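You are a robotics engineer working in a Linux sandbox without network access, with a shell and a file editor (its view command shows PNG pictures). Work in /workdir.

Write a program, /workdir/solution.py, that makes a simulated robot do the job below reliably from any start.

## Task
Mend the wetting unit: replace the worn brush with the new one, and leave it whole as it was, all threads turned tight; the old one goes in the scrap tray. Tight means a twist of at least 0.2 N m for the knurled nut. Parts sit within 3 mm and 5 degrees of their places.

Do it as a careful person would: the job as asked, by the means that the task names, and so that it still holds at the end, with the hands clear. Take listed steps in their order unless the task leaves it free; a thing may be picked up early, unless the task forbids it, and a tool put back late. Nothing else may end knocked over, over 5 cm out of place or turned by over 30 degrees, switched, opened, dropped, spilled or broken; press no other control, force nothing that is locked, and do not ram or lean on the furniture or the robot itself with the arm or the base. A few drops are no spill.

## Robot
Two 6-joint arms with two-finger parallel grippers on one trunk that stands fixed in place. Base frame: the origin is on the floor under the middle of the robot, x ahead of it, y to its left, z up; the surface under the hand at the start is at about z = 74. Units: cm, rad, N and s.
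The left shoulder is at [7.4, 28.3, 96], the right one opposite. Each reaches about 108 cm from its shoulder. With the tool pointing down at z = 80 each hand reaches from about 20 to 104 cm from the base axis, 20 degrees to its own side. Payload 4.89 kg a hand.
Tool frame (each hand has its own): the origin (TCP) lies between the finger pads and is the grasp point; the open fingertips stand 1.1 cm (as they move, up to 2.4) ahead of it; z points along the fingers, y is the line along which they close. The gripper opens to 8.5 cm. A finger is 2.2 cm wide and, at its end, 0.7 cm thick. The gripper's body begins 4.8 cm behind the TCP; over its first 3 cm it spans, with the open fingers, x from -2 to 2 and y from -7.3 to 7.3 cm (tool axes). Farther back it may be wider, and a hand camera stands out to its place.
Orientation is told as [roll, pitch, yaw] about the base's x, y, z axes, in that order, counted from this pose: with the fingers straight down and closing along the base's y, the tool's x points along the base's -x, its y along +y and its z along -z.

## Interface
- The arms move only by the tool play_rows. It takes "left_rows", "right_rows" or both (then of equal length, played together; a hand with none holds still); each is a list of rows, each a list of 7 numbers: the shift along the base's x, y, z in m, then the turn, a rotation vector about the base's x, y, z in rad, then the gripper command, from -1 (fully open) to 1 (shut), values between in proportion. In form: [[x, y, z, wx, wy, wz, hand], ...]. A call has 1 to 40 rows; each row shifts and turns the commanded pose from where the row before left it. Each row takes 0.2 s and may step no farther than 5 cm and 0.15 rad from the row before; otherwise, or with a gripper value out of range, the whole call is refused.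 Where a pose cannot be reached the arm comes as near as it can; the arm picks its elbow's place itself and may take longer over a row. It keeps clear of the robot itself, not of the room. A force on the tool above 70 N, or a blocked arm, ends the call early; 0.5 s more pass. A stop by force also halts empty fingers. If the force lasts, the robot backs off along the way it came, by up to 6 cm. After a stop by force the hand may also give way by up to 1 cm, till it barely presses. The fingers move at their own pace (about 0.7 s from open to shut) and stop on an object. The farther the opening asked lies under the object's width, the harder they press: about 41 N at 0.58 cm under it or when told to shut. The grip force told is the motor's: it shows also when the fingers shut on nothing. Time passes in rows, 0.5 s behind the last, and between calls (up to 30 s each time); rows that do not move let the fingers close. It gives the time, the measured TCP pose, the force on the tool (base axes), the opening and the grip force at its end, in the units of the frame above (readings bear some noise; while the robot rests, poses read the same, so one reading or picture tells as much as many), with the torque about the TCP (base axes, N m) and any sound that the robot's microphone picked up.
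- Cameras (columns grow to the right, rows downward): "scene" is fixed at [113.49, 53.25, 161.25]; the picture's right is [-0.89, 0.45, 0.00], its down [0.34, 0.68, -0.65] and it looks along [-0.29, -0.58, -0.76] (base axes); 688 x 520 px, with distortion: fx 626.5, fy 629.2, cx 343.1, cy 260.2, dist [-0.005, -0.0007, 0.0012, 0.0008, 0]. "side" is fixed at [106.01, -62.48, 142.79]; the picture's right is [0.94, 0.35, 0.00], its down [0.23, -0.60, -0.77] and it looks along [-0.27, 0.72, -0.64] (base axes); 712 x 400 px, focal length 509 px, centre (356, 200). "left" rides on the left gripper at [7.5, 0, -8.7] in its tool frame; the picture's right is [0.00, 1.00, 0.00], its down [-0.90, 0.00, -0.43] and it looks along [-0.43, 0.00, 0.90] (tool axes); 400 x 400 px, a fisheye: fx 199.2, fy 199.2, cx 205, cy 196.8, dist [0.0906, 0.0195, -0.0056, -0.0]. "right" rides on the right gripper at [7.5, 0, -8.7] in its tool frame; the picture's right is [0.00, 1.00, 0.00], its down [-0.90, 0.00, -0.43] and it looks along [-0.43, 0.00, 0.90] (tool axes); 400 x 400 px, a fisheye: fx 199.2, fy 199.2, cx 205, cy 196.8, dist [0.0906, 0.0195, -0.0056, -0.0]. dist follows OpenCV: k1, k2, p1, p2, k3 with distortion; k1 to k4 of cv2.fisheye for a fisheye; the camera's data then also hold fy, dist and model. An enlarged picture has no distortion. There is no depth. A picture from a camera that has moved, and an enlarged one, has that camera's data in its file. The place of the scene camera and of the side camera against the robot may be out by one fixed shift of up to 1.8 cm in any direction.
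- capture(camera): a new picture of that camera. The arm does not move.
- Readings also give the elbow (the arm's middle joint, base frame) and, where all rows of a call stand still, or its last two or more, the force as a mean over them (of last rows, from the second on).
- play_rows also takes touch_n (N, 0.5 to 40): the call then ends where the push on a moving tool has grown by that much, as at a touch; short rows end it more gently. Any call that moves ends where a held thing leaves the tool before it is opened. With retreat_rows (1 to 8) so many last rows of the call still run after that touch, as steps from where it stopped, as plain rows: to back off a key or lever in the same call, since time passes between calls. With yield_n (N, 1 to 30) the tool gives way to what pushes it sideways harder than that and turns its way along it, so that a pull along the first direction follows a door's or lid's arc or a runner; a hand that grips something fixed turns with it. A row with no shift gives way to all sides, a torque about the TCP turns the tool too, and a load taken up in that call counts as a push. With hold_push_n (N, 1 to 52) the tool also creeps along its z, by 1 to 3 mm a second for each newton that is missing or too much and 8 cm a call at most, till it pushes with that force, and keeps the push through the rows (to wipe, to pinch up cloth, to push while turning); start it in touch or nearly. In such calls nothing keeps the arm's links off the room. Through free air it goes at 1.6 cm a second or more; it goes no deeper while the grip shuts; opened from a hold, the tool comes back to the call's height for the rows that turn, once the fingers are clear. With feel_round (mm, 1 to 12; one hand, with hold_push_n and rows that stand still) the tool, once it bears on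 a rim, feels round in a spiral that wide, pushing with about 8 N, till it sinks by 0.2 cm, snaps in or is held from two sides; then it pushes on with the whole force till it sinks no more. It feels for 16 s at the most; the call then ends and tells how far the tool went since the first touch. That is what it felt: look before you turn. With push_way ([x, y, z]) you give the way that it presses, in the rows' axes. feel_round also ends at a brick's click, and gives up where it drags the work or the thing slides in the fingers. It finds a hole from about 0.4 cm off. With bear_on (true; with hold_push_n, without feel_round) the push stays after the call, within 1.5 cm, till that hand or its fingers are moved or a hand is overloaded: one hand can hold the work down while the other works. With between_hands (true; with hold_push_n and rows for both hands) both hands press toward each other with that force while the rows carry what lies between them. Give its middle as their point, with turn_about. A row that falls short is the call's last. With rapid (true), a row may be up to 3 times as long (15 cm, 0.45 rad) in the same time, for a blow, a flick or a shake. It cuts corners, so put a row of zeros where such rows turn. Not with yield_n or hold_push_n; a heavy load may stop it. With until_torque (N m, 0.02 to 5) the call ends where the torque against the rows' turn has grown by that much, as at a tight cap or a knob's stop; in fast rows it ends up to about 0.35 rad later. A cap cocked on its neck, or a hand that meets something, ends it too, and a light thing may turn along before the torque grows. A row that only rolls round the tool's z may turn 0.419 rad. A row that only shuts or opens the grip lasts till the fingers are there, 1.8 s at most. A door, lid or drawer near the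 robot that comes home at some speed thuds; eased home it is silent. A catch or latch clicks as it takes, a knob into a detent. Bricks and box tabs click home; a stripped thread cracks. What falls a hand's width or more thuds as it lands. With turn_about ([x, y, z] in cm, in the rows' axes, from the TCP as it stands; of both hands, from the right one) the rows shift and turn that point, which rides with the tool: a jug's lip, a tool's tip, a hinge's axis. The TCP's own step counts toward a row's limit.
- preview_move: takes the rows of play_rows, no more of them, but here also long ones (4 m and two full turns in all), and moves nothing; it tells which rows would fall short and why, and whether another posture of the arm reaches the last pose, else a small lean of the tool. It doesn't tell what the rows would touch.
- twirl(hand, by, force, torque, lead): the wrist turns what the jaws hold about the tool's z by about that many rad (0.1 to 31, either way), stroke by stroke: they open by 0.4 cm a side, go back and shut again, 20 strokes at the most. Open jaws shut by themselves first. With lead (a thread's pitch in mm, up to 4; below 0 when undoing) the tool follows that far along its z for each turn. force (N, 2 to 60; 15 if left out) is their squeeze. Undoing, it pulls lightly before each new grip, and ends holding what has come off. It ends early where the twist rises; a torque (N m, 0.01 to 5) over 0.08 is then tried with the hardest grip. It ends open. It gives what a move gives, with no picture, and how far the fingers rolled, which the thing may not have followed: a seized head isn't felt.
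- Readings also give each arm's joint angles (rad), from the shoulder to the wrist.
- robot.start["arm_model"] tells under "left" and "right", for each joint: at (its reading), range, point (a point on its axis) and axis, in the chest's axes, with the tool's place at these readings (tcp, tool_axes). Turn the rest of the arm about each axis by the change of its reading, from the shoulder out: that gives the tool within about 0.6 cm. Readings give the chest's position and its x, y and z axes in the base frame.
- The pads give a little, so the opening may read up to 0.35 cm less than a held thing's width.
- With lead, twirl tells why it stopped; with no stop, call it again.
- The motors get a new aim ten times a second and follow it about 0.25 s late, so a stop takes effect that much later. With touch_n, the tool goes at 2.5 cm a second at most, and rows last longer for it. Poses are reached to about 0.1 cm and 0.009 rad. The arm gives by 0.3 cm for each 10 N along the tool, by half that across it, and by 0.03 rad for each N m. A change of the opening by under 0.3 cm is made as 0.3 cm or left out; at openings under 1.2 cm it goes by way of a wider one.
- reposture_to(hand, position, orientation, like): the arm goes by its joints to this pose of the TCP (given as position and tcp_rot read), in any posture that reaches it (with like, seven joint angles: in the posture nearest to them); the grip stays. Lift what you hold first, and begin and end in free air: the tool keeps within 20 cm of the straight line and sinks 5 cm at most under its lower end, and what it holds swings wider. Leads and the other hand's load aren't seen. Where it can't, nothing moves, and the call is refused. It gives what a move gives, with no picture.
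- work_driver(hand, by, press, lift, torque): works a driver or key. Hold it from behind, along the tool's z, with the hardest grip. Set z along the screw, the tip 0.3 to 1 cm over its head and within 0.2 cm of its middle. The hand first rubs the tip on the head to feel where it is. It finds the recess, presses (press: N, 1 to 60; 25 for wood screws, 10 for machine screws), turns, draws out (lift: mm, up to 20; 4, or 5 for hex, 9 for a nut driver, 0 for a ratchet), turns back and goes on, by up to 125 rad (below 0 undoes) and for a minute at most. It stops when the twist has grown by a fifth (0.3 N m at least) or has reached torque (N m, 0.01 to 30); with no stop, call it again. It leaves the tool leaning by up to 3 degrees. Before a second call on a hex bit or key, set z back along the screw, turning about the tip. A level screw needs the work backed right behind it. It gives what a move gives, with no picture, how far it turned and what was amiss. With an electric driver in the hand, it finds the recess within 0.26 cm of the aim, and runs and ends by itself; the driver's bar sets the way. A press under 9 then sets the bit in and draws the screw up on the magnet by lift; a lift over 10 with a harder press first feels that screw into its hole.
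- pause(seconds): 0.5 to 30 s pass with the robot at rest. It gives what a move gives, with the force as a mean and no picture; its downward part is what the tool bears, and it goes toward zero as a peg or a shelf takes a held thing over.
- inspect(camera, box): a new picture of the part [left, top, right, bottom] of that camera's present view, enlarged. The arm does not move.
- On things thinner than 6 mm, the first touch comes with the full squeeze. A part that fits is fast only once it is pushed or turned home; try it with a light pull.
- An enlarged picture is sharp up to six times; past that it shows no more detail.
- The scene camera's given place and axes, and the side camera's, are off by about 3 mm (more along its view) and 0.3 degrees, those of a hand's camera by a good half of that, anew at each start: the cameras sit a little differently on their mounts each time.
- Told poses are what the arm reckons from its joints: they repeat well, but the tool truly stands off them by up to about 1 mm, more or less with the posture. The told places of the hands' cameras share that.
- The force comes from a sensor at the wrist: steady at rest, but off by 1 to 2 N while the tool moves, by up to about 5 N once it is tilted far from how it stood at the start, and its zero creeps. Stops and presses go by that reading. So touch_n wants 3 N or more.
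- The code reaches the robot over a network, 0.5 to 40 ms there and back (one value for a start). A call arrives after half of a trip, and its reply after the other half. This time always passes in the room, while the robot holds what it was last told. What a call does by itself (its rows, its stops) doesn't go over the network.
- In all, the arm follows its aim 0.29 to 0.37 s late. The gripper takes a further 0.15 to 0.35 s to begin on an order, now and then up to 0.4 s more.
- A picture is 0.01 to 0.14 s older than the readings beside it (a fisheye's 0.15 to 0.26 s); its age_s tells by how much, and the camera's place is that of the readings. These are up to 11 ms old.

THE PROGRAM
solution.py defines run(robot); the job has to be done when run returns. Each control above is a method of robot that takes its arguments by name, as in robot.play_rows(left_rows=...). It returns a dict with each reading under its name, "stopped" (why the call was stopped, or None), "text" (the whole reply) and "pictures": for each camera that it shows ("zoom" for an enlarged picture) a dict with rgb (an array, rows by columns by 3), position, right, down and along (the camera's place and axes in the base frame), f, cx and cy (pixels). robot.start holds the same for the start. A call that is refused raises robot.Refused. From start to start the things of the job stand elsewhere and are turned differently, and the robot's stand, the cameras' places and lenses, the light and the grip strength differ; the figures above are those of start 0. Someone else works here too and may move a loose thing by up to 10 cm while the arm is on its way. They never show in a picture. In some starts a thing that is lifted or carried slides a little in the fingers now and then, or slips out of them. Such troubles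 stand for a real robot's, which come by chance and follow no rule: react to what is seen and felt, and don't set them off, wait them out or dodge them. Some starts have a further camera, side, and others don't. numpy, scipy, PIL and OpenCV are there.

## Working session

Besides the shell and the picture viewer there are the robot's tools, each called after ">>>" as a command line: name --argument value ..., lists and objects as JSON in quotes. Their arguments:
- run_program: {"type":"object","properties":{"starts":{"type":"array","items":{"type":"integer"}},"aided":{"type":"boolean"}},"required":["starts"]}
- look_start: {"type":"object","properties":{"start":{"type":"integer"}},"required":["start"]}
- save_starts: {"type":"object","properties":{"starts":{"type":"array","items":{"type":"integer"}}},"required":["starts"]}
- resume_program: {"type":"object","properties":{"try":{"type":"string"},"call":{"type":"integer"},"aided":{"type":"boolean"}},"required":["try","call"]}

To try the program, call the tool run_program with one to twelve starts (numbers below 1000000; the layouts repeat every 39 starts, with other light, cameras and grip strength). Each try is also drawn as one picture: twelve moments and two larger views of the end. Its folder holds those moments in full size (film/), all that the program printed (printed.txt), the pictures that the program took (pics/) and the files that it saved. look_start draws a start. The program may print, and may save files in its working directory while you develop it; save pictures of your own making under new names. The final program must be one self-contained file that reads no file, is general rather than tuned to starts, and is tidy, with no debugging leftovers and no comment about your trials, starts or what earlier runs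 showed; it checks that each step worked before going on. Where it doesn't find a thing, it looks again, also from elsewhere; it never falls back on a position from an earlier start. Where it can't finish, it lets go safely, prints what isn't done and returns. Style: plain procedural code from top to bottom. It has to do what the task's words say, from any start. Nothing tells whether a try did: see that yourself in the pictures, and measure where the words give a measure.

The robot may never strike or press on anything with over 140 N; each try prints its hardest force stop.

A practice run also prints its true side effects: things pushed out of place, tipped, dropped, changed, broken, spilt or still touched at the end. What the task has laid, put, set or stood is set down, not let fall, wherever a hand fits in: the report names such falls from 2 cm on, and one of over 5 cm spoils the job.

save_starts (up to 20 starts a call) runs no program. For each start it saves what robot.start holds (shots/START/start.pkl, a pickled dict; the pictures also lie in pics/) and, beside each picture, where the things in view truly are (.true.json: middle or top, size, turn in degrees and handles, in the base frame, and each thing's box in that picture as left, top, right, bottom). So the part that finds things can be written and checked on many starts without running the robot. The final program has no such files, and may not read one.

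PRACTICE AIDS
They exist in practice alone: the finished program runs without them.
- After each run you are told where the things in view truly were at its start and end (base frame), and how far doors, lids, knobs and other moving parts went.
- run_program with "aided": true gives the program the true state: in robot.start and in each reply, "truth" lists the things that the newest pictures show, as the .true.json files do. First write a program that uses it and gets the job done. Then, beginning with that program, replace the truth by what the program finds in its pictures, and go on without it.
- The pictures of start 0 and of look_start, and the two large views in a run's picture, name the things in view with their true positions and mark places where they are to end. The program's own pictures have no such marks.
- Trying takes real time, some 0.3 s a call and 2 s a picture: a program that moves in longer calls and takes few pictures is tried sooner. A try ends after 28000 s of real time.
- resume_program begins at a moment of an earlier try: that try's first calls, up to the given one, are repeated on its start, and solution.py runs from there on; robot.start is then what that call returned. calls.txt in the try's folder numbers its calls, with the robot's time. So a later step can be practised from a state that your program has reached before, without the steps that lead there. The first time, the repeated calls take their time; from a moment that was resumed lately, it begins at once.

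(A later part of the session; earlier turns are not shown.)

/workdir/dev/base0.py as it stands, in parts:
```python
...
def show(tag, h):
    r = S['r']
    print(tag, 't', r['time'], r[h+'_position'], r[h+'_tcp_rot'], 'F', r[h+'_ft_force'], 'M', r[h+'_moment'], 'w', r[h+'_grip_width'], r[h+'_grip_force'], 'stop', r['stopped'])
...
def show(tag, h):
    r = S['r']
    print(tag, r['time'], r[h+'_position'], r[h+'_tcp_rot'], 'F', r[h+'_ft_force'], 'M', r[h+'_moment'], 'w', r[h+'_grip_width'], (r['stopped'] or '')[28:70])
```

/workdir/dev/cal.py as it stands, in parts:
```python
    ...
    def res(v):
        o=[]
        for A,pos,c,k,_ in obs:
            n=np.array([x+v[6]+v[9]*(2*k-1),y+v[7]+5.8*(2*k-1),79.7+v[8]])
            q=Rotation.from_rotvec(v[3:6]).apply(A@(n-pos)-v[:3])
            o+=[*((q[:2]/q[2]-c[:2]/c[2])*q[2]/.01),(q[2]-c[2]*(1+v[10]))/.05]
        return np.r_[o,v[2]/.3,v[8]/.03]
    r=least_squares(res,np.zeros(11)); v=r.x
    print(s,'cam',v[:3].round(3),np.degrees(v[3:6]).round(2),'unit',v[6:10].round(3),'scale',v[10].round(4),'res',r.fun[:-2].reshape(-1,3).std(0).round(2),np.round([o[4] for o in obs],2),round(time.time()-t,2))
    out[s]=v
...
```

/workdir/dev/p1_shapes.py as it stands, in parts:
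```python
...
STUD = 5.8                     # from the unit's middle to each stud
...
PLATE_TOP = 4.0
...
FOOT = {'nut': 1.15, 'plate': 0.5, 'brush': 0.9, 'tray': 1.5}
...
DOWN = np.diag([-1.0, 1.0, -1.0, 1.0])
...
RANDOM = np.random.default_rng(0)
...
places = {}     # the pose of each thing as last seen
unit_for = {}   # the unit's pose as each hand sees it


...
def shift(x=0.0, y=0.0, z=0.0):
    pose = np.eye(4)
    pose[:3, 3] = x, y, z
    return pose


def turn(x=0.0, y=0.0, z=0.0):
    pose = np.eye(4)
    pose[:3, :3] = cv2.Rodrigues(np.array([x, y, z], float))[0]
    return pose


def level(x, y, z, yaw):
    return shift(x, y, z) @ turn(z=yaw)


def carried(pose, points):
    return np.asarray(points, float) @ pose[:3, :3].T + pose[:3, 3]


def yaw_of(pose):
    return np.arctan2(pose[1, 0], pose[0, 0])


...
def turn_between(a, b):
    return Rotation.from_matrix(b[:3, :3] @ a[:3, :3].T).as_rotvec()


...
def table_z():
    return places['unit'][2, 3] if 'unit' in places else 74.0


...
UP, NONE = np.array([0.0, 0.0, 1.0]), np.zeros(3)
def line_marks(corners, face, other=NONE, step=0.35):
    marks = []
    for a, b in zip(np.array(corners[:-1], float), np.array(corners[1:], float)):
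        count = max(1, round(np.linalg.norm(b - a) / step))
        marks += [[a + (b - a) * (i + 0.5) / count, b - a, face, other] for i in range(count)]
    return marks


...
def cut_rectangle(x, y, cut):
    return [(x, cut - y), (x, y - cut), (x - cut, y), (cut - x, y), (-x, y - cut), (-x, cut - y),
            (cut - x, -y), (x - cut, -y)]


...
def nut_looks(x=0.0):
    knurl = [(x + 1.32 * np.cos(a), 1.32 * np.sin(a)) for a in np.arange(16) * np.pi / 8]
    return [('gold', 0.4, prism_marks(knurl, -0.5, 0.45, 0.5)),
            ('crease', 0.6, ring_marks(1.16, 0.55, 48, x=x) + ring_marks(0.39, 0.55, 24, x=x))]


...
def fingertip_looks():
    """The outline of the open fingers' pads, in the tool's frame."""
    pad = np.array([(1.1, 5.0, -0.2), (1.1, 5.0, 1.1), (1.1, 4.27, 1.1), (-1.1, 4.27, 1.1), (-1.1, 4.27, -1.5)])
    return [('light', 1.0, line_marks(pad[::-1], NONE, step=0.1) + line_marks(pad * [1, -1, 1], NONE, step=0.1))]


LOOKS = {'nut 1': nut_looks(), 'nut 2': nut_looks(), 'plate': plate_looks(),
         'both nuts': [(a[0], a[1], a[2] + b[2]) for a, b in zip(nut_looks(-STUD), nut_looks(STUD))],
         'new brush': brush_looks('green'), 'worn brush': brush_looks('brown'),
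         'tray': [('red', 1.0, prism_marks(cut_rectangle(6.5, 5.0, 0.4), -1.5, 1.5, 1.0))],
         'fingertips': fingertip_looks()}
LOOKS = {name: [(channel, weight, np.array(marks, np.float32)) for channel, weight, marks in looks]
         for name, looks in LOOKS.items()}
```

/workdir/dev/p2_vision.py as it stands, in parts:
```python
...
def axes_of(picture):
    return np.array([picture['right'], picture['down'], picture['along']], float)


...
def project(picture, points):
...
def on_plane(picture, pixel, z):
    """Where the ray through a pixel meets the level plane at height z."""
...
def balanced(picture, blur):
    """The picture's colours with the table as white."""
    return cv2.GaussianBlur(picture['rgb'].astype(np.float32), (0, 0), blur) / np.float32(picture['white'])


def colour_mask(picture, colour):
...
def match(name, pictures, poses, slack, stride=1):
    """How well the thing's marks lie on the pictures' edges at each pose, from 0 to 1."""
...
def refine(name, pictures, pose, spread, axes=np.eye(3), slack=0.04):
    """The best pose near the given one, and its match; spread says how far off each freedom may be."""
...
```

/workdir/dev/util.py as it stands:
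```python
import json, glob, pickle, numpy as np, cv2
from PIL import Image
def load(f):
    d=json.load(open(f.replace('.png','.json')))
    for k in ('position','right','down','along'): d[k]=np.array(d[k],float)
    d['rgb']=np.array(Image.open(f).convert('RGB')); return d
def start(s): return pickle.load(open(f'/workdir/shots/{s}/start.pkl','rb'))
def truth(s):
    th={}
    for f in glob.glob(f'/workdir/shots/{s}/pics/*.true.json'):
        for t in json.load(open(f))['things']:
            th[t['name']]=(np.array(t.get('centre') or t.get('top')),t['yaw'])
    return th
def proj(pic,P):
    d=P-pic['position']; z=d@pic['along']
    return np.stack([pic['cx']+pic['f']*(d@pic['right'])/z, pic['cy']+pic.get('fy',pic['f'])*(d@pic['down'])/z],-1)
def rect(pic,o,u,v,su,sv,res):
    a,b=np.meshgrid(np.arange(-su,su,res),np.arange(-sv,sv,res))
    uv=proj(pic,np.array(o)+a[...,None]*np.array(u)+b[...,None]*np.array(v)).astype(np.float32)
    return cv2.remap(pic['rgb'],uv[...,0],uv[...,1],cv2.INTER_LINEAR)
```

```bash
cd /workdir; sed -i 's/ring_marks(1.16, 0.55, 48, x=x) + ring_marks(0.39, 0.55, 24, x=x)/ring_marks(1.2, 0.55, 48, x=x) + ring_marks(0.412, 0.55, 24, x=x)/; s/1\.32 \* np/1.36 * np/g' dev/p1_shapes.py
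sed -i 's/v\[8\]\/.03\]/v[8]\/.03+0,v[9]\/.001]/; s/r.fun\[:-2\]/r.fun[:-3]/' dev/cal.py; python3 dev/cal.py
cat > dev/fing.py <<'EOF'
import sys,time; sys.path.insert(0,'/workdir/dev')
from util import *
exec(open('/workdir/dev/p1_shapes.py').read()+open('/workdir/dev/p2_vision.py').read())
cal=pickle.load(open('/workdir/dev/cal.pkl','rb'))
Ms=[]
for s in range(20):
    st=start(s)
    for h in ('left','right'):
        T=shift(*st[h+'_position']); T[:3,:3]=Rotation.from_euler('xyz',st[h+'_tcp_rot']).as_matrix(); T=T@DOWN
        p=st['pictures'][h]; C=shift(*p['position']); C[:3,:3]=axes_of(p).T; Ms.append(np.linalg.inv(T)@C)
M=np.mean(Ms,0); print(M.round(4), np.std(Ms,0).max())
ims=[]
for s,v in cal.items():
    F=[load(f) for f in sorted(glob.glob(f'/workdir/runs/011_start{s}/pics/*.png')) if '000_' not in f]
    white=np.median(F[3]['rgb'][100:220,150:250].reshape(-1,3),0)
    ps=F[4:6]
    for p in ps:
        C=M@shift(*v[:3])@turn(*-v[3:6]); p['white']=white
        p['position']=C[:3,3]; p['right'],p['down'],p['along']=C[:3,:3].T
    T,sc=refine('fingertips',ps,np.eye(4),[.4,.4,.4,0,0,0],slack=.015)
    T2,sc2=refine('fingertips',ps,np.eye(4),[.4,.4,.4,.005,0,.005],slack=.015)
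    print(s,T[:3,3].round(3),round(sc,2),T2[:3,3].round(3),np.degrees(turn_between(np.eye(4),T2)).round(2),round(sc2,2))
    for p in ps:
        im=p['rgb'].copy()
        for u in project(p,carried(T,LOOKS['fingertips'][0][2][:,0])): cv2.circle(im,(int(u[0]),int(u[1])),1,(255,0,0),-1)
        ims.append(im)
Image.fromarray(np.hstack(ims[:3])).save('/workdir/pics/m.png')
EOF
python3 dev/fing.py
```

```text
0 cam [ 0.052 -0.233  0.368] [-0.    0.06  0.01] unit [ 0.053 -0.018  0.005  0.   ] scale 0.0003 res [0.69 0.72 0.7 ] [0.75 0.74 0.83 0.89 0.85 0.86 0.9  0.82] 0.2
6 cam [ 0.243 -0.032  0.506] [-0.   -0.19  0.17] unit [-0.056  0.036  0.004 -0.   ] scale 0.0005 res [0.6  0.83 0.28] [0.76 0.76 0.85 0.87 0.85 0.85 0.89 0.88] 0.16
9 cam [-0.208 -0.154 -0.431] [0.18 0.11 0.01] unit [-0.012  0.069 -0.004 -0.   ] scale -0.0017 res [0.47 0.31 0.5 ] [0.77 0.77 0.83 0.89 0.85 0.86 0.9  0.8 ] 0.18
15 cam [ 0.027 -0.254 -0.164] [0.23 0.22 0.25] unit [-0.03   0.014 -0.001 -0.   ] scale -0.0023 res [1.53 1.43 0.99] [0.73 0.76 0.79 0.88 0.83 0.84 0.89 0.82] 0.18
47 cam [-0.055 -0.071  0.356] [ 0.14  0.04 -0.19] unit [ 0.084  0.155  0.003 -0.   ] scale -0.0007 res [0.42 0.76 0.59] [0.72 0.75 0.78 0.85 0.8  0.85 0.88 0.81] 0.17
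51 cam [ 0.096  0.076 -0.079] [0.31 0.17 0.01] unit [ 0.048 -0.02  -0.001 -0.   ] scale -0.0014 res [1.07 0.67 0.31] [0.75 0.76 0.82 0.88 0.84 0.85 0.89 0.82] 0.17
[(0.18, np.float32(0.094)), (0.22, np.float32(0.093)), (0.33, np.float32(0.094)), (0.42, np.float32(0.13)), (1.2, np.float32(0.116)), (1.25, np.float32(0.036)), (1.34, np.float32(0.027))]
[[ 4.0000e-04 -9.0270e-01 -4.3020e-01  7.5090e+00]
 [ 1.0000e+00  3.0000e-04  4.0000e-04 -1.0000e-03]
 [-2.0000e-04 -4.3020e-01  9.0280e-01 -8.7213e+00]
 [ 0.0000e+00  0.0000e+00  0.0000e+00  1.0000e+00]] 0.049335579086644
0 [0.007 0.017 0.093] 0.31 [0.005 0.017 0.092] [ 0.05  0.   -0.03] 0.32
6 [-0.003  0.013  0.159] 0.32 [-0.005  0.01   0.157] [-0.02  0.   -0.11] 0.33
9 [0.011 0.009 0.118] 0.32 [0.01  0.004 0.116] [-0.14  0.   -0.09] 0.32
15 [0.041 0.012 0.098] 0.31 [0.039 0.009 0.098] [ 0.09  0.   -0.15] 0.32
47 [ 0.009 -0.006  0.164] 0.32 [ 0.008 -0.009  0.162] [-0.07 -0.   -0.05] 0.32
51 [ 0.022 -0.001  0.081] 0.32 [0.022 0.007 0.082] [ 0.15 -0.    0.17] 0.32
```

View /workdir/pics/m.png

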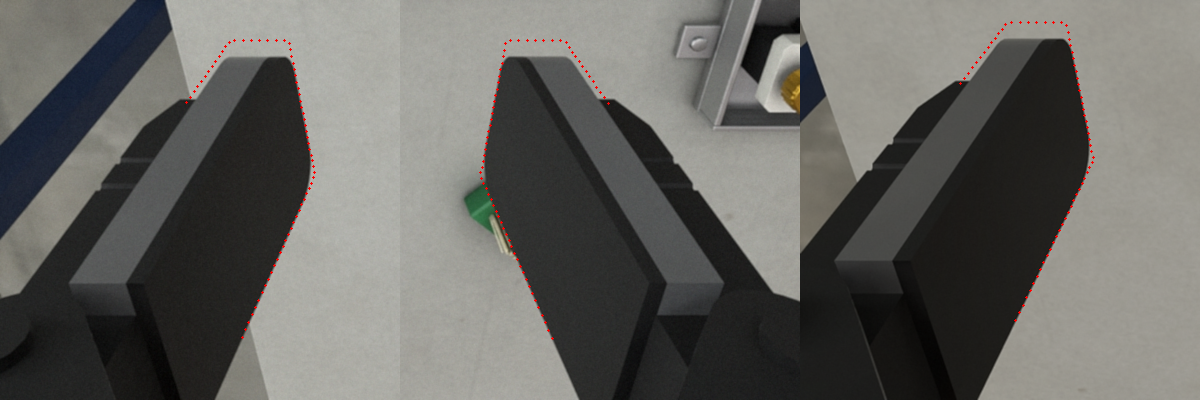

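```bash
cd /workdir; cat > dev/fing2.py <<'EOF'
exec(open('/workdir/dev/fing.py').read().split('ims=[]')[0])
sets={}
for s,v in cal.items():
    F=[load(f) for f in sorted(glob.glob(f'/workdir/runs/011_start{s}/pics/*.png')) if '000_' not in f]
    white=np.median(F[3]['rgb'][100:220,150:250].reshape(-1,3),0)
    ps=F[4:6]
    for p in ps:
        C=M@shift(*v[:3])@turn(*-v[3:6]); p['white']=white
        p['position']=C[:3,3]; p['right'],p['down'],p['along']=C[:3,:3].T
    sets[s]=ps
def segs(q): return [[(1.1,q[0],0.0),(1.1,q[0],0.7)],[(1.1,4.9,q[1]),(1.1,4.4,q[1])],[(0.6,4.27,q[2]),(-0.6,4.27,q[2])],[(q[3],4.27,0.6),(q[3],4.27,-1.5)]]
def mk(ss):
    m=[]
    for s in ss: s=np.array(s); m+=line_marks(s[::-1],NONE,step=.08)+line_marks(s*[1,-1,1],NONE,step=.08)
    LOOKS['f']=[('light',1.,np.float32(m))]
q0=np.array([5.,.9,1.2,-1.1]); Q=[]
for s,ps in sets.items():
    q=q0.copy()
    for k in range(4):
        vs=q0[k]+np.arange(-.3,.3,.004); sc=[]
        for x in vs: q[k]=x; mk([segs(q)[k]]); sc.append(match('f',ps,np.eye(4)[None],.05)[0])
        q[k]=vs[np.argmax(sc)]
    print(s,q.round(3)); Q.append(q)
q=np.mean(Q,0); print(q.round(3)); mk(segs(q))
for s,ps in sets.items():
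    T,sc=refine('f',ps,shift(.3,-.3,.4),[.4,.4,.4,0,0,0],slack=.015)
    T2,sc2=refine('f',ps,np.eye(4),[.4,.4,.4,.005,0,.005],slack=.015)
    print(s,T[:3,3].round(3),round(sc,2),T2[:3,3].round(3),np.degrees(turn_between(np.eye(4),T2)).round(2),round(sc2,2))
EOF
python3 dev/fing2.py | tail -13
```

```text
0 [ 4.924  0.84   1.192 -1.104]
6 [ 4.92   0.908  1.268 -1.104]
9 [ 4.936  0.884  1.212 -1.092]
15 [ 4.944  0.892  1.204 -1.06 ]
47 [ 4.928  0.92   1.268 -1.092]
51 [ 4.94   0.856  1.184 -1.08 ]
[ 4.932  0.883  1.221 -1.089]
0 [-0.009  0.016 -0.025] 0.48 [-0.01   0.011 -0.028] [-0.03  0.   -0.15] 0.49
6 [-0.014  0.014  0.04 ] 0.48 [-0.013  0.012  0.041] [ 0.01 -0.   -0.07] 0.48
9 [ 0.003  0.009 -0.002] 0.49 [ 0.003  0.004 -0.   ] [-0.11  0.   -0.1 ] 0.49
15 [ 0.025  0.015 -0.002] 0.46 [ 0.024  0.011 -0.02 ] [ 0.14 -0.   -0.11] 0.49
47 [-0.003 -0.006  0.045] 0.49 [-0.003 -0.005  0.044] [-0.01 -0.    0.03] 0.49
51 [ 0.01  -0.001 -0.039] 0.49 [ 0.01   0.001 -0.039] [ 0.02 -0.    0.04] 0.49
```

```bash
cd /workdir; python3 - <<'EOF'
s=open('dev/p1_shapes.py').read()
a=s.index('    pad = np.array([(1.1, 5.0'); b=s.index("\n\nLOOKS = {'nut 1'")
s=s[:a]+'''    edges = np.array([[(1.1, 4.93, 0.0), (1.1, 4.93, 0.7)], [(1.1, 4.9, 0.88), (1.1, 4.4, 0.88)],
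                      [(0.6, 4.27, 1.22), (-0.6, 4.27, 1.22)], [(-1.09, 4.27, 0.6), (-1.09, 4.27, -1.5)]])
    both = [*edges[:, ::-1], *edges * [1, -1, 1]]
    return [('light', 1.0, [mark for edge in both for mark in line_marks(edge, NONE, step=0.08)])]
'''+s[b:]
s=s.replace("unit_for = {}   # the unit's pose as each hand sees it\n","seats = {}      # where each part sits in the whole unit\nlost = set()    # parts that are no longer where they were last seen\n")
s+='''
# The leaflet's sheet leans back; its frame has x to the reader's right and y up the page.
SHEET = shift(0, -2.1, 13.3) @ turn(x=np.radians(62))
SHEET_HALF = (21.0, 14.85)
# Its dark print: middle, half size and darkness of each patch.
PRINT = [(-10.1, 13.0, 9.6, 1.1, 0.45), (-13.4, 5.0, 5.5, 3.0, 0.7), (-0.2, 2.5, 6.0, 3.1, 0.35),
         (-0.2, 4.5, 2.5, 2.0, 0.35), (13.1, 3.7, 5.8, 3.6, 0.3), (-13.1, -10.4, 5.6, 2.8, 0.18),
         (0.0, -7.8, 5.6, 3.2, 0.55), (13.6, -9.2, 5.4, 3.3, 0.42), (12.9, -2.0, 6.2, 0.9, 0.3)]
'''
open('dev/p1_shapes.py','w').write(s)
EOF
cat >> dev/p2_vision.py <<'EOF'


def blobs(picture, colour, height):
    """The patches of a colour within the arms' range, as (place, area), biggest first."""
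    mask = colour_mask(picture, colour).astype(np.uint8)
    if 'leaflet' in places:
        outline = [(*corner, 0) for corner in cut_rectangle(*SHEET_HALF, 0.1)]
        rim = [mark[0] for mark in line_marks(outline + outline[:1], UP, step=4)]
        cv2.fillPoly(mask, [np.int32(project(picture, carried(places['leaflet'] @ SHEET, rim)))], 0)
    mask = cv2.morphologyEx(mask, cv2.MORPH_CLOSE, np.ones((5, 5), np.uint8))
    _, _, stats, middles = cv2.connectedComponentsWithStats(mask)
    found = []
    for pixels, middle in zip(stats[1:, cv2.CC_STAT_AREA], middles[1:]):
        place = on_plane(picture, middle + 0.5, table_z() + height)
        if 25 < place[0] < 125 and abs(place[1]) < 75:
            found.append((place, pixels * (np.linalg.norm(place - picture['position']) / picture['f']) ** 2))
    return sorted(found, key=lambda blob: -blob[1])


def nut_pair(picture):
    """The unit's rough pose from its two nuts, or None."""
    nuts = [(place, area) for place, area in blobs(picture, 'gold', PLATE_TOP + FOOT['nut']) if 2.5 < area < 11]
    pairs = [(abs(np.linalg.norm(a - b) - 2 * STUD) + 0.2 * (abs(size_a - 6) + abs(size_b - 6)), a, b)
             for i, (a, size_a) in enumerate(nuts) for b, size_b in nuts[:i]]
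    misfit, a, b = min(pairs, key=lambda pair: pair[0], default=(np.inf, None, None))
    if misfit > 1.8:
        return None
    return level(*(a + b)[:2] / 2, table_z(), np.arctan2(*(b - a)[1::-1]) % np.pi)


def print_match(pictures, stands):
    """How like the leaflet's print the pictures are for each stand (x, y, yaw), from -1 to 1."""
    a, b = (grid.ravel() for grid in np.mgrid[-20:21:2.0, -13:14:2.0])
    paper = -sum(dark * np.exp(-0.7 * (((a - x) / w) ** 2 + ((b - y) / h) ** 2) ** 2) for x, y, w, h, dark in PRINT)
    paper = (paper - paper.mean()) / paper.std()
    x, y, z = carried(SHEET, np.column_stack([a, b, 0 * a])).T
    cos, sin = np.cos(stands[:, 2:]), np.sin(stands[:, 2:])
    points = np.stack([stands[:, :1] + cos * x - sin * y, stands[:, 1:2] + sin * x + cos * y,
                       table_z() + z + 0 * cos], -1)
    total = 0.0
    for picture in pictures:
        if 'soft' not in picture:
            picture['soft'] = balanced(picture, 5).mean(2)
        seen = cv2.remap(picture['soft'], np.float32(project(picture, points)), None, cv2.INTER_LINEAR,
                         borderValue=0.6)
        total = total + seen @ paper / len(paper) / (seen.std(1) + 0.01)
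    return total / len(pictures)


def find_leaflet(pictures):
    """The leaflet's pose, or None if its print doesn't show."""
    found = []
    for yaw in np.arange(0, 2 * np.pi, 0.17):
        stands = np.array([(x, y, yaw) for x in np.arange(24, 110, 2.5) for y in np.arange(-56, 57, 2.5)])
        scores = print_match(pictures, stands)
        found.append((scores.max(), stands[scores.argmax()]))
    score, stand = max(found, key=lambda one: one[0])
    for size in (1.0, 0.5, 0.2):
        stands = stand + RANDOM.uniform(-size, size, (500, 3)) * [2.5, 2.5, 0.2]
        scores = print_match(pictures, stands)
        score, stand = scores.max(), stands[scores.argmax()]
    return level(*stand[:2], table_z(), stand[2]) if score > 0.6 else None
EOF
cat > dev/t_wide.py <<'EOF'
import sys,time,os; sys.path.insert(0,'/workdir/dev')
from util import *
exec(open('/workdir/dev/p1_shapes.py').read()+open('/workdir/dev/p2_vision.py').read())
data=[]
for s in sorted(int(x) for x in os.listdir('/workdir/shots')):
    st=start(s); th=truth(s); o=f'{s:3d} '
    for cam in ('scene','side'):
        if cam not in st['pictures']: continue
        places.clear(); p=st['pictures'][cam]; H,W=p['rgb'].shape[:2]
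        p['white']=np.median(p['rgb'][H//2:H*7//8,W//4:W*3//4].reshape(-1,3),0)
        u=nut_pair(p); c=th['clamp plate'][0]
        if u is None: o+=' NO UNIT '; continue
        e=np.r_[c[:2]-u[:2,3],0]; ray=u[:3,3]-p['position']; ray/=np.linalg.norm(ray); p['position']=p['position']+e-ray*(e@ray)
        o+=f'| u {np.linalg.norm(e):.1f} {np.degrees(yaw_of(u)):.0f} '
        t=time.time(); L=find_leaflet([p])
        if L is not None:
            places['leaflet']=L; o+=f"leaf {print_match([p],np.array([[*L[:2,3],yaw_of(L)]]))[0]:.2f} "
            if 'leaflet' in th: o+=f"{(L[:2,3]-th['leaflet'][0][:2]).round(1)} {np.degrees(yaw_of(L))-th['leaflet'][1]:.0f} "; data.append((p,np.array([[*th['leaflet'][0][:2],np.radians(th['leaflet'][1])]])))
            else: o+=f'at {L[:2,3].round(1)} {np.degrees(yaw_of(L)):.0f} '
        else: o+='NO LEAF '
        for col,n,z in (('green','new brush',1.2),('red','scrap tray',1.5)):
            b=blobs(p,col,z); o+=f"{col} {np.linalg.norm((b[0][0]-th[n][0])[:2]):.1f} {[round(x[1]) for x in b[:2]]} " if b else 'NO '+col
    print(o)
print(time.time()-t)
best=[]
for off in np.arange(-3.2,-1.2,.3):
  for lean in (58,60,62,64):
    for z in (12.8,13.1,13.4):
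        SHEET=shift(0,off,z)@turn(x=np.radians(lean)); best.append((np.mean([print_match([p],s)[0] for p,s in data]).round(3),off.round(1),lean,z))
print(np.array(sorted(best)[-4:]))
EOF
python3 dev/t_wide.py
```

```text
  0 | u 1.0 90 leaf 0.78 [-0.5 -0.1] -3 green 1.2 [11] red 0.5 [138] | u 2.3 90 leaf 0.76 [-0.4  0.1] -2 green 1.2 [16] red 0.2 [102] 
  1 | u 1.3 90 leaf 0.79 [-0.1 -0.6] -1 green 2.8 [6, 0] red 0.2 [135] | u 0.6 90 leaf 0.77 [-0.4  0.3] -2 green 0.9 [15] red 0.2 [120] 
  2 | u 1.6 92 leaf 0.79 [-1.1 -0.8] -1 green 0.8 [15, 0] red 0.6 [116] | u 0.9 90 NO LEAF green 1.6 [12, 4] red 0.4 [105] 
  3 | u 1.1 90 leaf 0.79 at [33.1 -9.7] 86 green 1.4 [11] red 0.1 [134] | u 1.8 90 NO LEAF green 1.0 [14] red 0.2 [103] 
  4 | u 1.7 90 leaf 0.64 at [40.4  1.4] 88 green 0.8 [16] red 0.2 [133] | u 1.2 90 NO LEAF green 1.1 [12, 3] red 0.2 [115] 
  5 | u 0.9 90 leaf 0.67 [-0.6 -0.2] -2 green 1.0 [18] red 0.4 [90]  NO UNIT 
  6 | u 1.5 90 leaf 0.74 [-0.8  0.2] -2 green 1.1 [15] red 0.3 [123]  NO UNIT 
  7 | u 1.2 91 leaf 0.79 [-0.4  0.3] -1 green 1.7 [12] red 0.1 [102] | u 1.3 90 leaf 0.67 [0.3 0. ] -4 green 1.0 [14] red 0.2 [126] 
  8 | u 1.6 90 leaf 0.72 [-0.4 -0.2] -1 green 1.1 [14] red 0.2 [110] | u 0.5 90 NO LEAF green 0.9 [12, 3] red 0.3 [123] 
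  9 | u 1.3 90 leaf 0.76 [-1.1  0.5] -1 green 1.8 [15, 1] red 0.4 [96]  NO UNIT 
 10 | u 0.9 90 leaf 0.79 [-0.2 -0.5] -3 green 0.9 [15] red 0.4 [142] | u 0.5 90 leaf 0.76 [-0.5 -0.3] -2 green 1.3 [13] red 0.1 [122] 
 11 | u 1.0 90 NO LEAF green 1.5 [15, 3] red 0.5 [131] | u 1.3 90 NO LEAF green 1.0 [13, 1] red 0.4 [147] 
 12 | u 0.8 90 NO LEAF green 1.2 [13, 3] red 0.5 [111, 0] | u 0.5 90 NO LEAF green 1.2 [14, 0] red 0.7 [139] 
 13 | u 0.7 91 leaf 0.80 [-0.4 -0.6] -1 green 1.2 [13] red 0.5 [138] | u 0.9 90 leaf 0.72 [-0.1  0.5] -3 green 1.6 [13] red 0.2 [109] 
 14 | u 0.7 90 NO LEAF green 1.4 [13, 1] red 0.4 [122, 0]  NO UNIT 
 15 | u 1.1 90 NO LEAF green 0.8 [15, 4] red 0.4 [142] | u 0.7 90 NO LEAF green 1.5 [16, 3] red 0.2 [89] 
 16 | u 0.7 90 leaf 0.76 [-1. -0.] -1 green 1.2 [17, 1] red 0.2 [98] | u 1.0 90 leaf 0.78 [-1. -1.] -2 green 0.7 [15] red 0.6 [130] 
 17 | u 1.2 90 NO LEAF green 0.9 [15, 3] red 0.5 [149] | u 0.4 90 NO LEAF green 1.1 [16, 3] red 0.2 [83] 
 18  NO UNIT | u 0.8 90 NO LEAF green 1.7 [10, 1] red 0.6 [93] 
 19 | u 1.4 91 leaf 0.78 [-0.5 -1.2] -1 green 1.1 [14] red 0.6 [122] | u 1.5 90 leaf 0.80 [-0.3  0.4] -2 green 1.4 [16, 11] red 0.4 [82] 
0.7470822334289551
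[[ 0.739 -2.    60.    13.4  ]
 [ 0.74  -2.    58.    13.4  ]
 [ 0.743 -1.7   60.    13.4  ]
 [ 0.744 -1.7   58.    13.4  ]]
```

```bash
cd /workdir && ls && ls dev runs && cat dev/p1_shapes.py
```

```text
dev
lay.py
mont.py
pics
runs
shots
solution.py
start0
dev:
base0.py
cal.pkl
cal.py
fing.py
fing2.py
p1_shapes.py
p2_vision.py
t_wide.py
util.py

runs:
002_start0
003_start0
004_start0
005_start0
006_start0
007_start0
008_start10
008_start11
008_start15
008_start17
008_start18
008_start4
008_start46
008_start48
008_start49
008_start57
008_start7
008_start9
009_start0
010_start0
011_start0
011_start15
011_start47
011_start51
011_start6
011_start9
"""Mend the wetting unit: nuts off, plate off, change the brush, plate on, nuts tight.

Lengths are in cm. A pose is a 4 x 4 matrix. A part's x runs along its length and its z is
up when it stands as it should; its origin is the middle of the body that gets gripped.
"""
import cv2
import numpy as np
from scipy.spatial import cKDTree
from scipy.spatial.transform import Rotation

# ---------------------------------------------------------------------------- sizes

STUD = 5.8                     # from the unit's middle to each stud
STUD_TOP = 5.4                 # heights are above the table
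PLATE_TOP = 4.0
SEAT_FLOOR = 1.2
TRAY_FLOOR = 0.4
PITCH = 0.1
THREAD = 0.62                  # how far a nut travels from loose to tight
TWIST = 0.36                   # N m that the nuts are turned to
TWIST_ENOUGH = 0.26

KIND = {'nut 1': 'nut', 'nut 2': 'nut', 'plate': 'plate', 'worn brush': 'brush',
        'new brush': 'brush', 'tray': 'tray', 'leaflet': 'leaflet', 'unit': 'unit'}
NUTS = ('nut 1', 'nut 2')
END = {'nut 1': -1, 'nut 2': 1}
HALF = {'nut': (1.36, 1.36, 0.55), 'plate': (7.2, 2.4, 0.5), 'brush': (3.9, 1.5, 0.9)}
FOOT = {'nut': 1.15, 'plate': 0.5, 'brush': 0.9, 'tray': 1.5}
RADIUS = {'nut': 1.7, 'plate': 7.6, 'brush': 4.6, 'tray': 8.2}

SIDE = {'right': -1, 'left': 1}
DOWN = np.diag([-1.0, 1.0, -1.0, 1.0])
BINS = 16
RANDOM = np.random.default_rng(0)

link = {}       # the robot and its newest readings
cameras = {}    # each camera's lens, white and measured offset
hands = {}      # each hand's commanded pose, opening and load
places = {}     # the pose of each thing as last seen
seats = {}      # where each part sits in the whole unit
lost = set()    # parts that are no longer where they were last seen


# ---------------------------------------------------------------------------- poses

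def shift(x=0.0, y=0.0, z=0.0):
    pose = np.eye(4)
    pose[:3, 3] = x, y, z
    return pose


def turn(x=0.0, y=0.0, z=0.0):
    pose = np.eye(4)
    pose[:3, :3] = cv2.Rodrigues(np.array([x, y, z], float))[0]
    return pose


def level(x, y, z, yaw):
    return shift(x, y, z) @ turn(z=yaw)


def carried(pose, points):
    return np.asarray(points, float) @ pose[:3, :3].T + pose[:3, 3]


def yaw_of(pose):
    return np.arctan2(pose[1, 0], pose[0, 0])


def tilt_of(pose):
    return np.arccos(np.clip(pose[2, 2], -1, 1))


def apart(a, b):
    return np.linalg.norm(a[:3, 3] - b[:3, 3])


def turn_between(a, b):
    return Rotation.from_matrix(b[:3, :3] @ a[:3, :3].T).as_rotvec()


def wrapped(angle, period=2 * np.pi):
    return (angle + period / 2) % period - period / 2


def table_z():
    return places['unit'][2, 3] if 'unit' in places else 74.0


# ---------------------------------------------------------------------------- how things look
# A mark is a point, a tangent with the face on its left, that face's normal, and the normal
# of the face next to it. It shows when the first face looks at the camera and the other doesn't.

UP, NONE = np.array([0.0, 0.0, 1.0]), np.zeros(3)


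def line_marks(corners, face, other=NONE, step=0.35):
    marks = []
    for a, b in zip(np.array(corners[:-1], float), np.array(corners[1:], float)):
        count = max(1, round(np.linalg.norm(b - a) / step))
        marks += [[a + (b - a) * (i + 0.5) / count, b - a, face, other] for i in range(count)]
    return marks


def ring_marks(radius, z, count, face=UP, x=0.0, way=1):
    return [[(x + radius * np.cos(a), radius * np.sin(a), z), (-way * np.sin(a), way * np.cos(a), 0), face, NONE]
            for a in (np.arange(count) + 0.25) * 2 * np.pi / count]


def cut_rectangle(x, y, cut):
    return [(x, cut - y), (x, y - cut), (x - cut, y), (cut - x, y), (-x, y - cut), (-x, cut - y),
            (cut - x, -y), (x - cut, -y)]


def prism_marks(outline, low, high, step):
    """The silhouette of an upright prism with a counter-clockwise outline."""
    outline = np.array(outline, float)
    edges = np.roll(outline, -1, 0) - outline
    normals = np.column_stack([edges[:, 1], -edges[:, 0], 0 * edges[:, 0]])
    marks = []
    for i, (a, b) in enumerate(zip(outline, outline + edges)):
        for ends, face, other in (([(*a, high), (*b, high)], UP, normals[i]),
                                  ([(*a, low), (*b, low)], normals[i], -UP),
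                                  ([(*a, high), (*a, low)], normals[i], normals[i - 1])):
            marks += line_marks(ends, face, other, step) + line_marks(ends[::-1], other, face, step)
    return marks


def nut_looks(x=0.0):
    knurl = [(x + 1.36 * np.cos(a), 1.36 * np.sin(a)) for a in np.arange(16) * np.pi / 8]
    return [('gold', 0.4, prism_marks(knurl, -0.5, 0.45, 0.5)),
            ('crease', 0.6, ring_marks(1.2, 0.55, 48, x=x) + ring_marks(0.412, 0.55, 24, x=x))]


def plate_looks():
    rim = [(*corner, 0.5) for corner in cut_rectangle(7.2, 2.4, 0.4)]
    slot = [(3.38 * x, 0.97 * y, 0.5) for x, y in ((1, 1), (1, -1), (-1, -1), (-1, 1), (1, 1))]
    holes = ring_marks(0.38, 0.5, 12, x=STUD, way=-1) + ring_marks(0.38, 0.5, 12, x=-STUD, way=-1)
    return [('light', 0.5, line_marks(rim + rim[:1], UP, step=0.6)),
            ('light', 0.3, line_marks(slot, UP, step=0.5)), ('light', 0.2, holes)]


def brush_looks(colour):
    tufts = [[(x, 0, z), UP, NONE, NONE] for x in np.linspace(-2.5, 2.5, 5) for z in (2.2, 3.4)]
    return [(colour, 0.8, prism_marks(cut_rectangle(3.88, 1.48, 0.05), -0.88, 0.88, 0.5)),
            ('bristles', 0.2, tufts)]


def fingertip_looks():
    """The outline of the open fingers' pads, in the tool's frame."""
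    edges = np.array([[(1.1, 4.93, 0.0), (1.1, 4.93, 0.7)], [(1.1, 4.9, 0.88), (1.1, 4.4, 0.88)],
                      [(0.6, 4.27, 1.22), (-0.6, 4.27, 1.22)], [(-1.09, 4.27, 0.6), (-1.09, 4.27, -1.5)]])
    both = [*edges[:, ::-1], *edges * [1, -1, 1]]
    return [('light', 1.0, [mark for edge in both for mark in line_marks(edge, NONE, step=0.08)])]


LOOKS = {'nut 1': nut_looks(), 'nut 2': nut_looks(), 'plate': plate_looks(),
         'both nuts': [(a[0], a[1], a[2] + b[2]) for a, b in zip(nut_looks(-STUD), nut_looks(STUD))],
         'new brush': brush_looks('green'), 'worn brush': brush_looks('brown'),
         'tray': [('red', 1.0, prism_marks(cut_rectangle(6.5, 5.0, 0.4), -1.5, 1.5, 1.0))],
         'fingertips': fingertip_looks()}
LOOKS = {name: [(channel, weight, np.array(marks, np.float32)) for channel, weight, marks in looks]
         for name, looks in LOOKS.items()}

# The leaflet's sheet leans back; its frame has x to the reader's right and y up the page.
SHEET = shift(0, -2.1, 13.3) @ turn(x=np.radians(62))
SHEET_HALF = (21.0, 14.85)
# Its dark print: middle, half size and darkness of each patch.
PRINT = [(-10.1, 13.0, 9.6, 1.1, 0.45), (-13.4, 5.0, 5.5, 3.0, 0.7), (-0.2, 2.5, 6.0, 3.1, 0.35),
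         (-0.2, 4.5, 2.5, 2.0, 0.35), (13.1, 3.7, 5.8, 3.6, 0.3), (-13.1, -10.4, 5.6, 2.8, 0.18),
         (0.0, -7.8, 5.6, 3.2, 0.55), (13.6, -9.2, 5.4, 3.3, 0.42), (12.9, -2.0, 6.2, 0.9, 0.3)]
```

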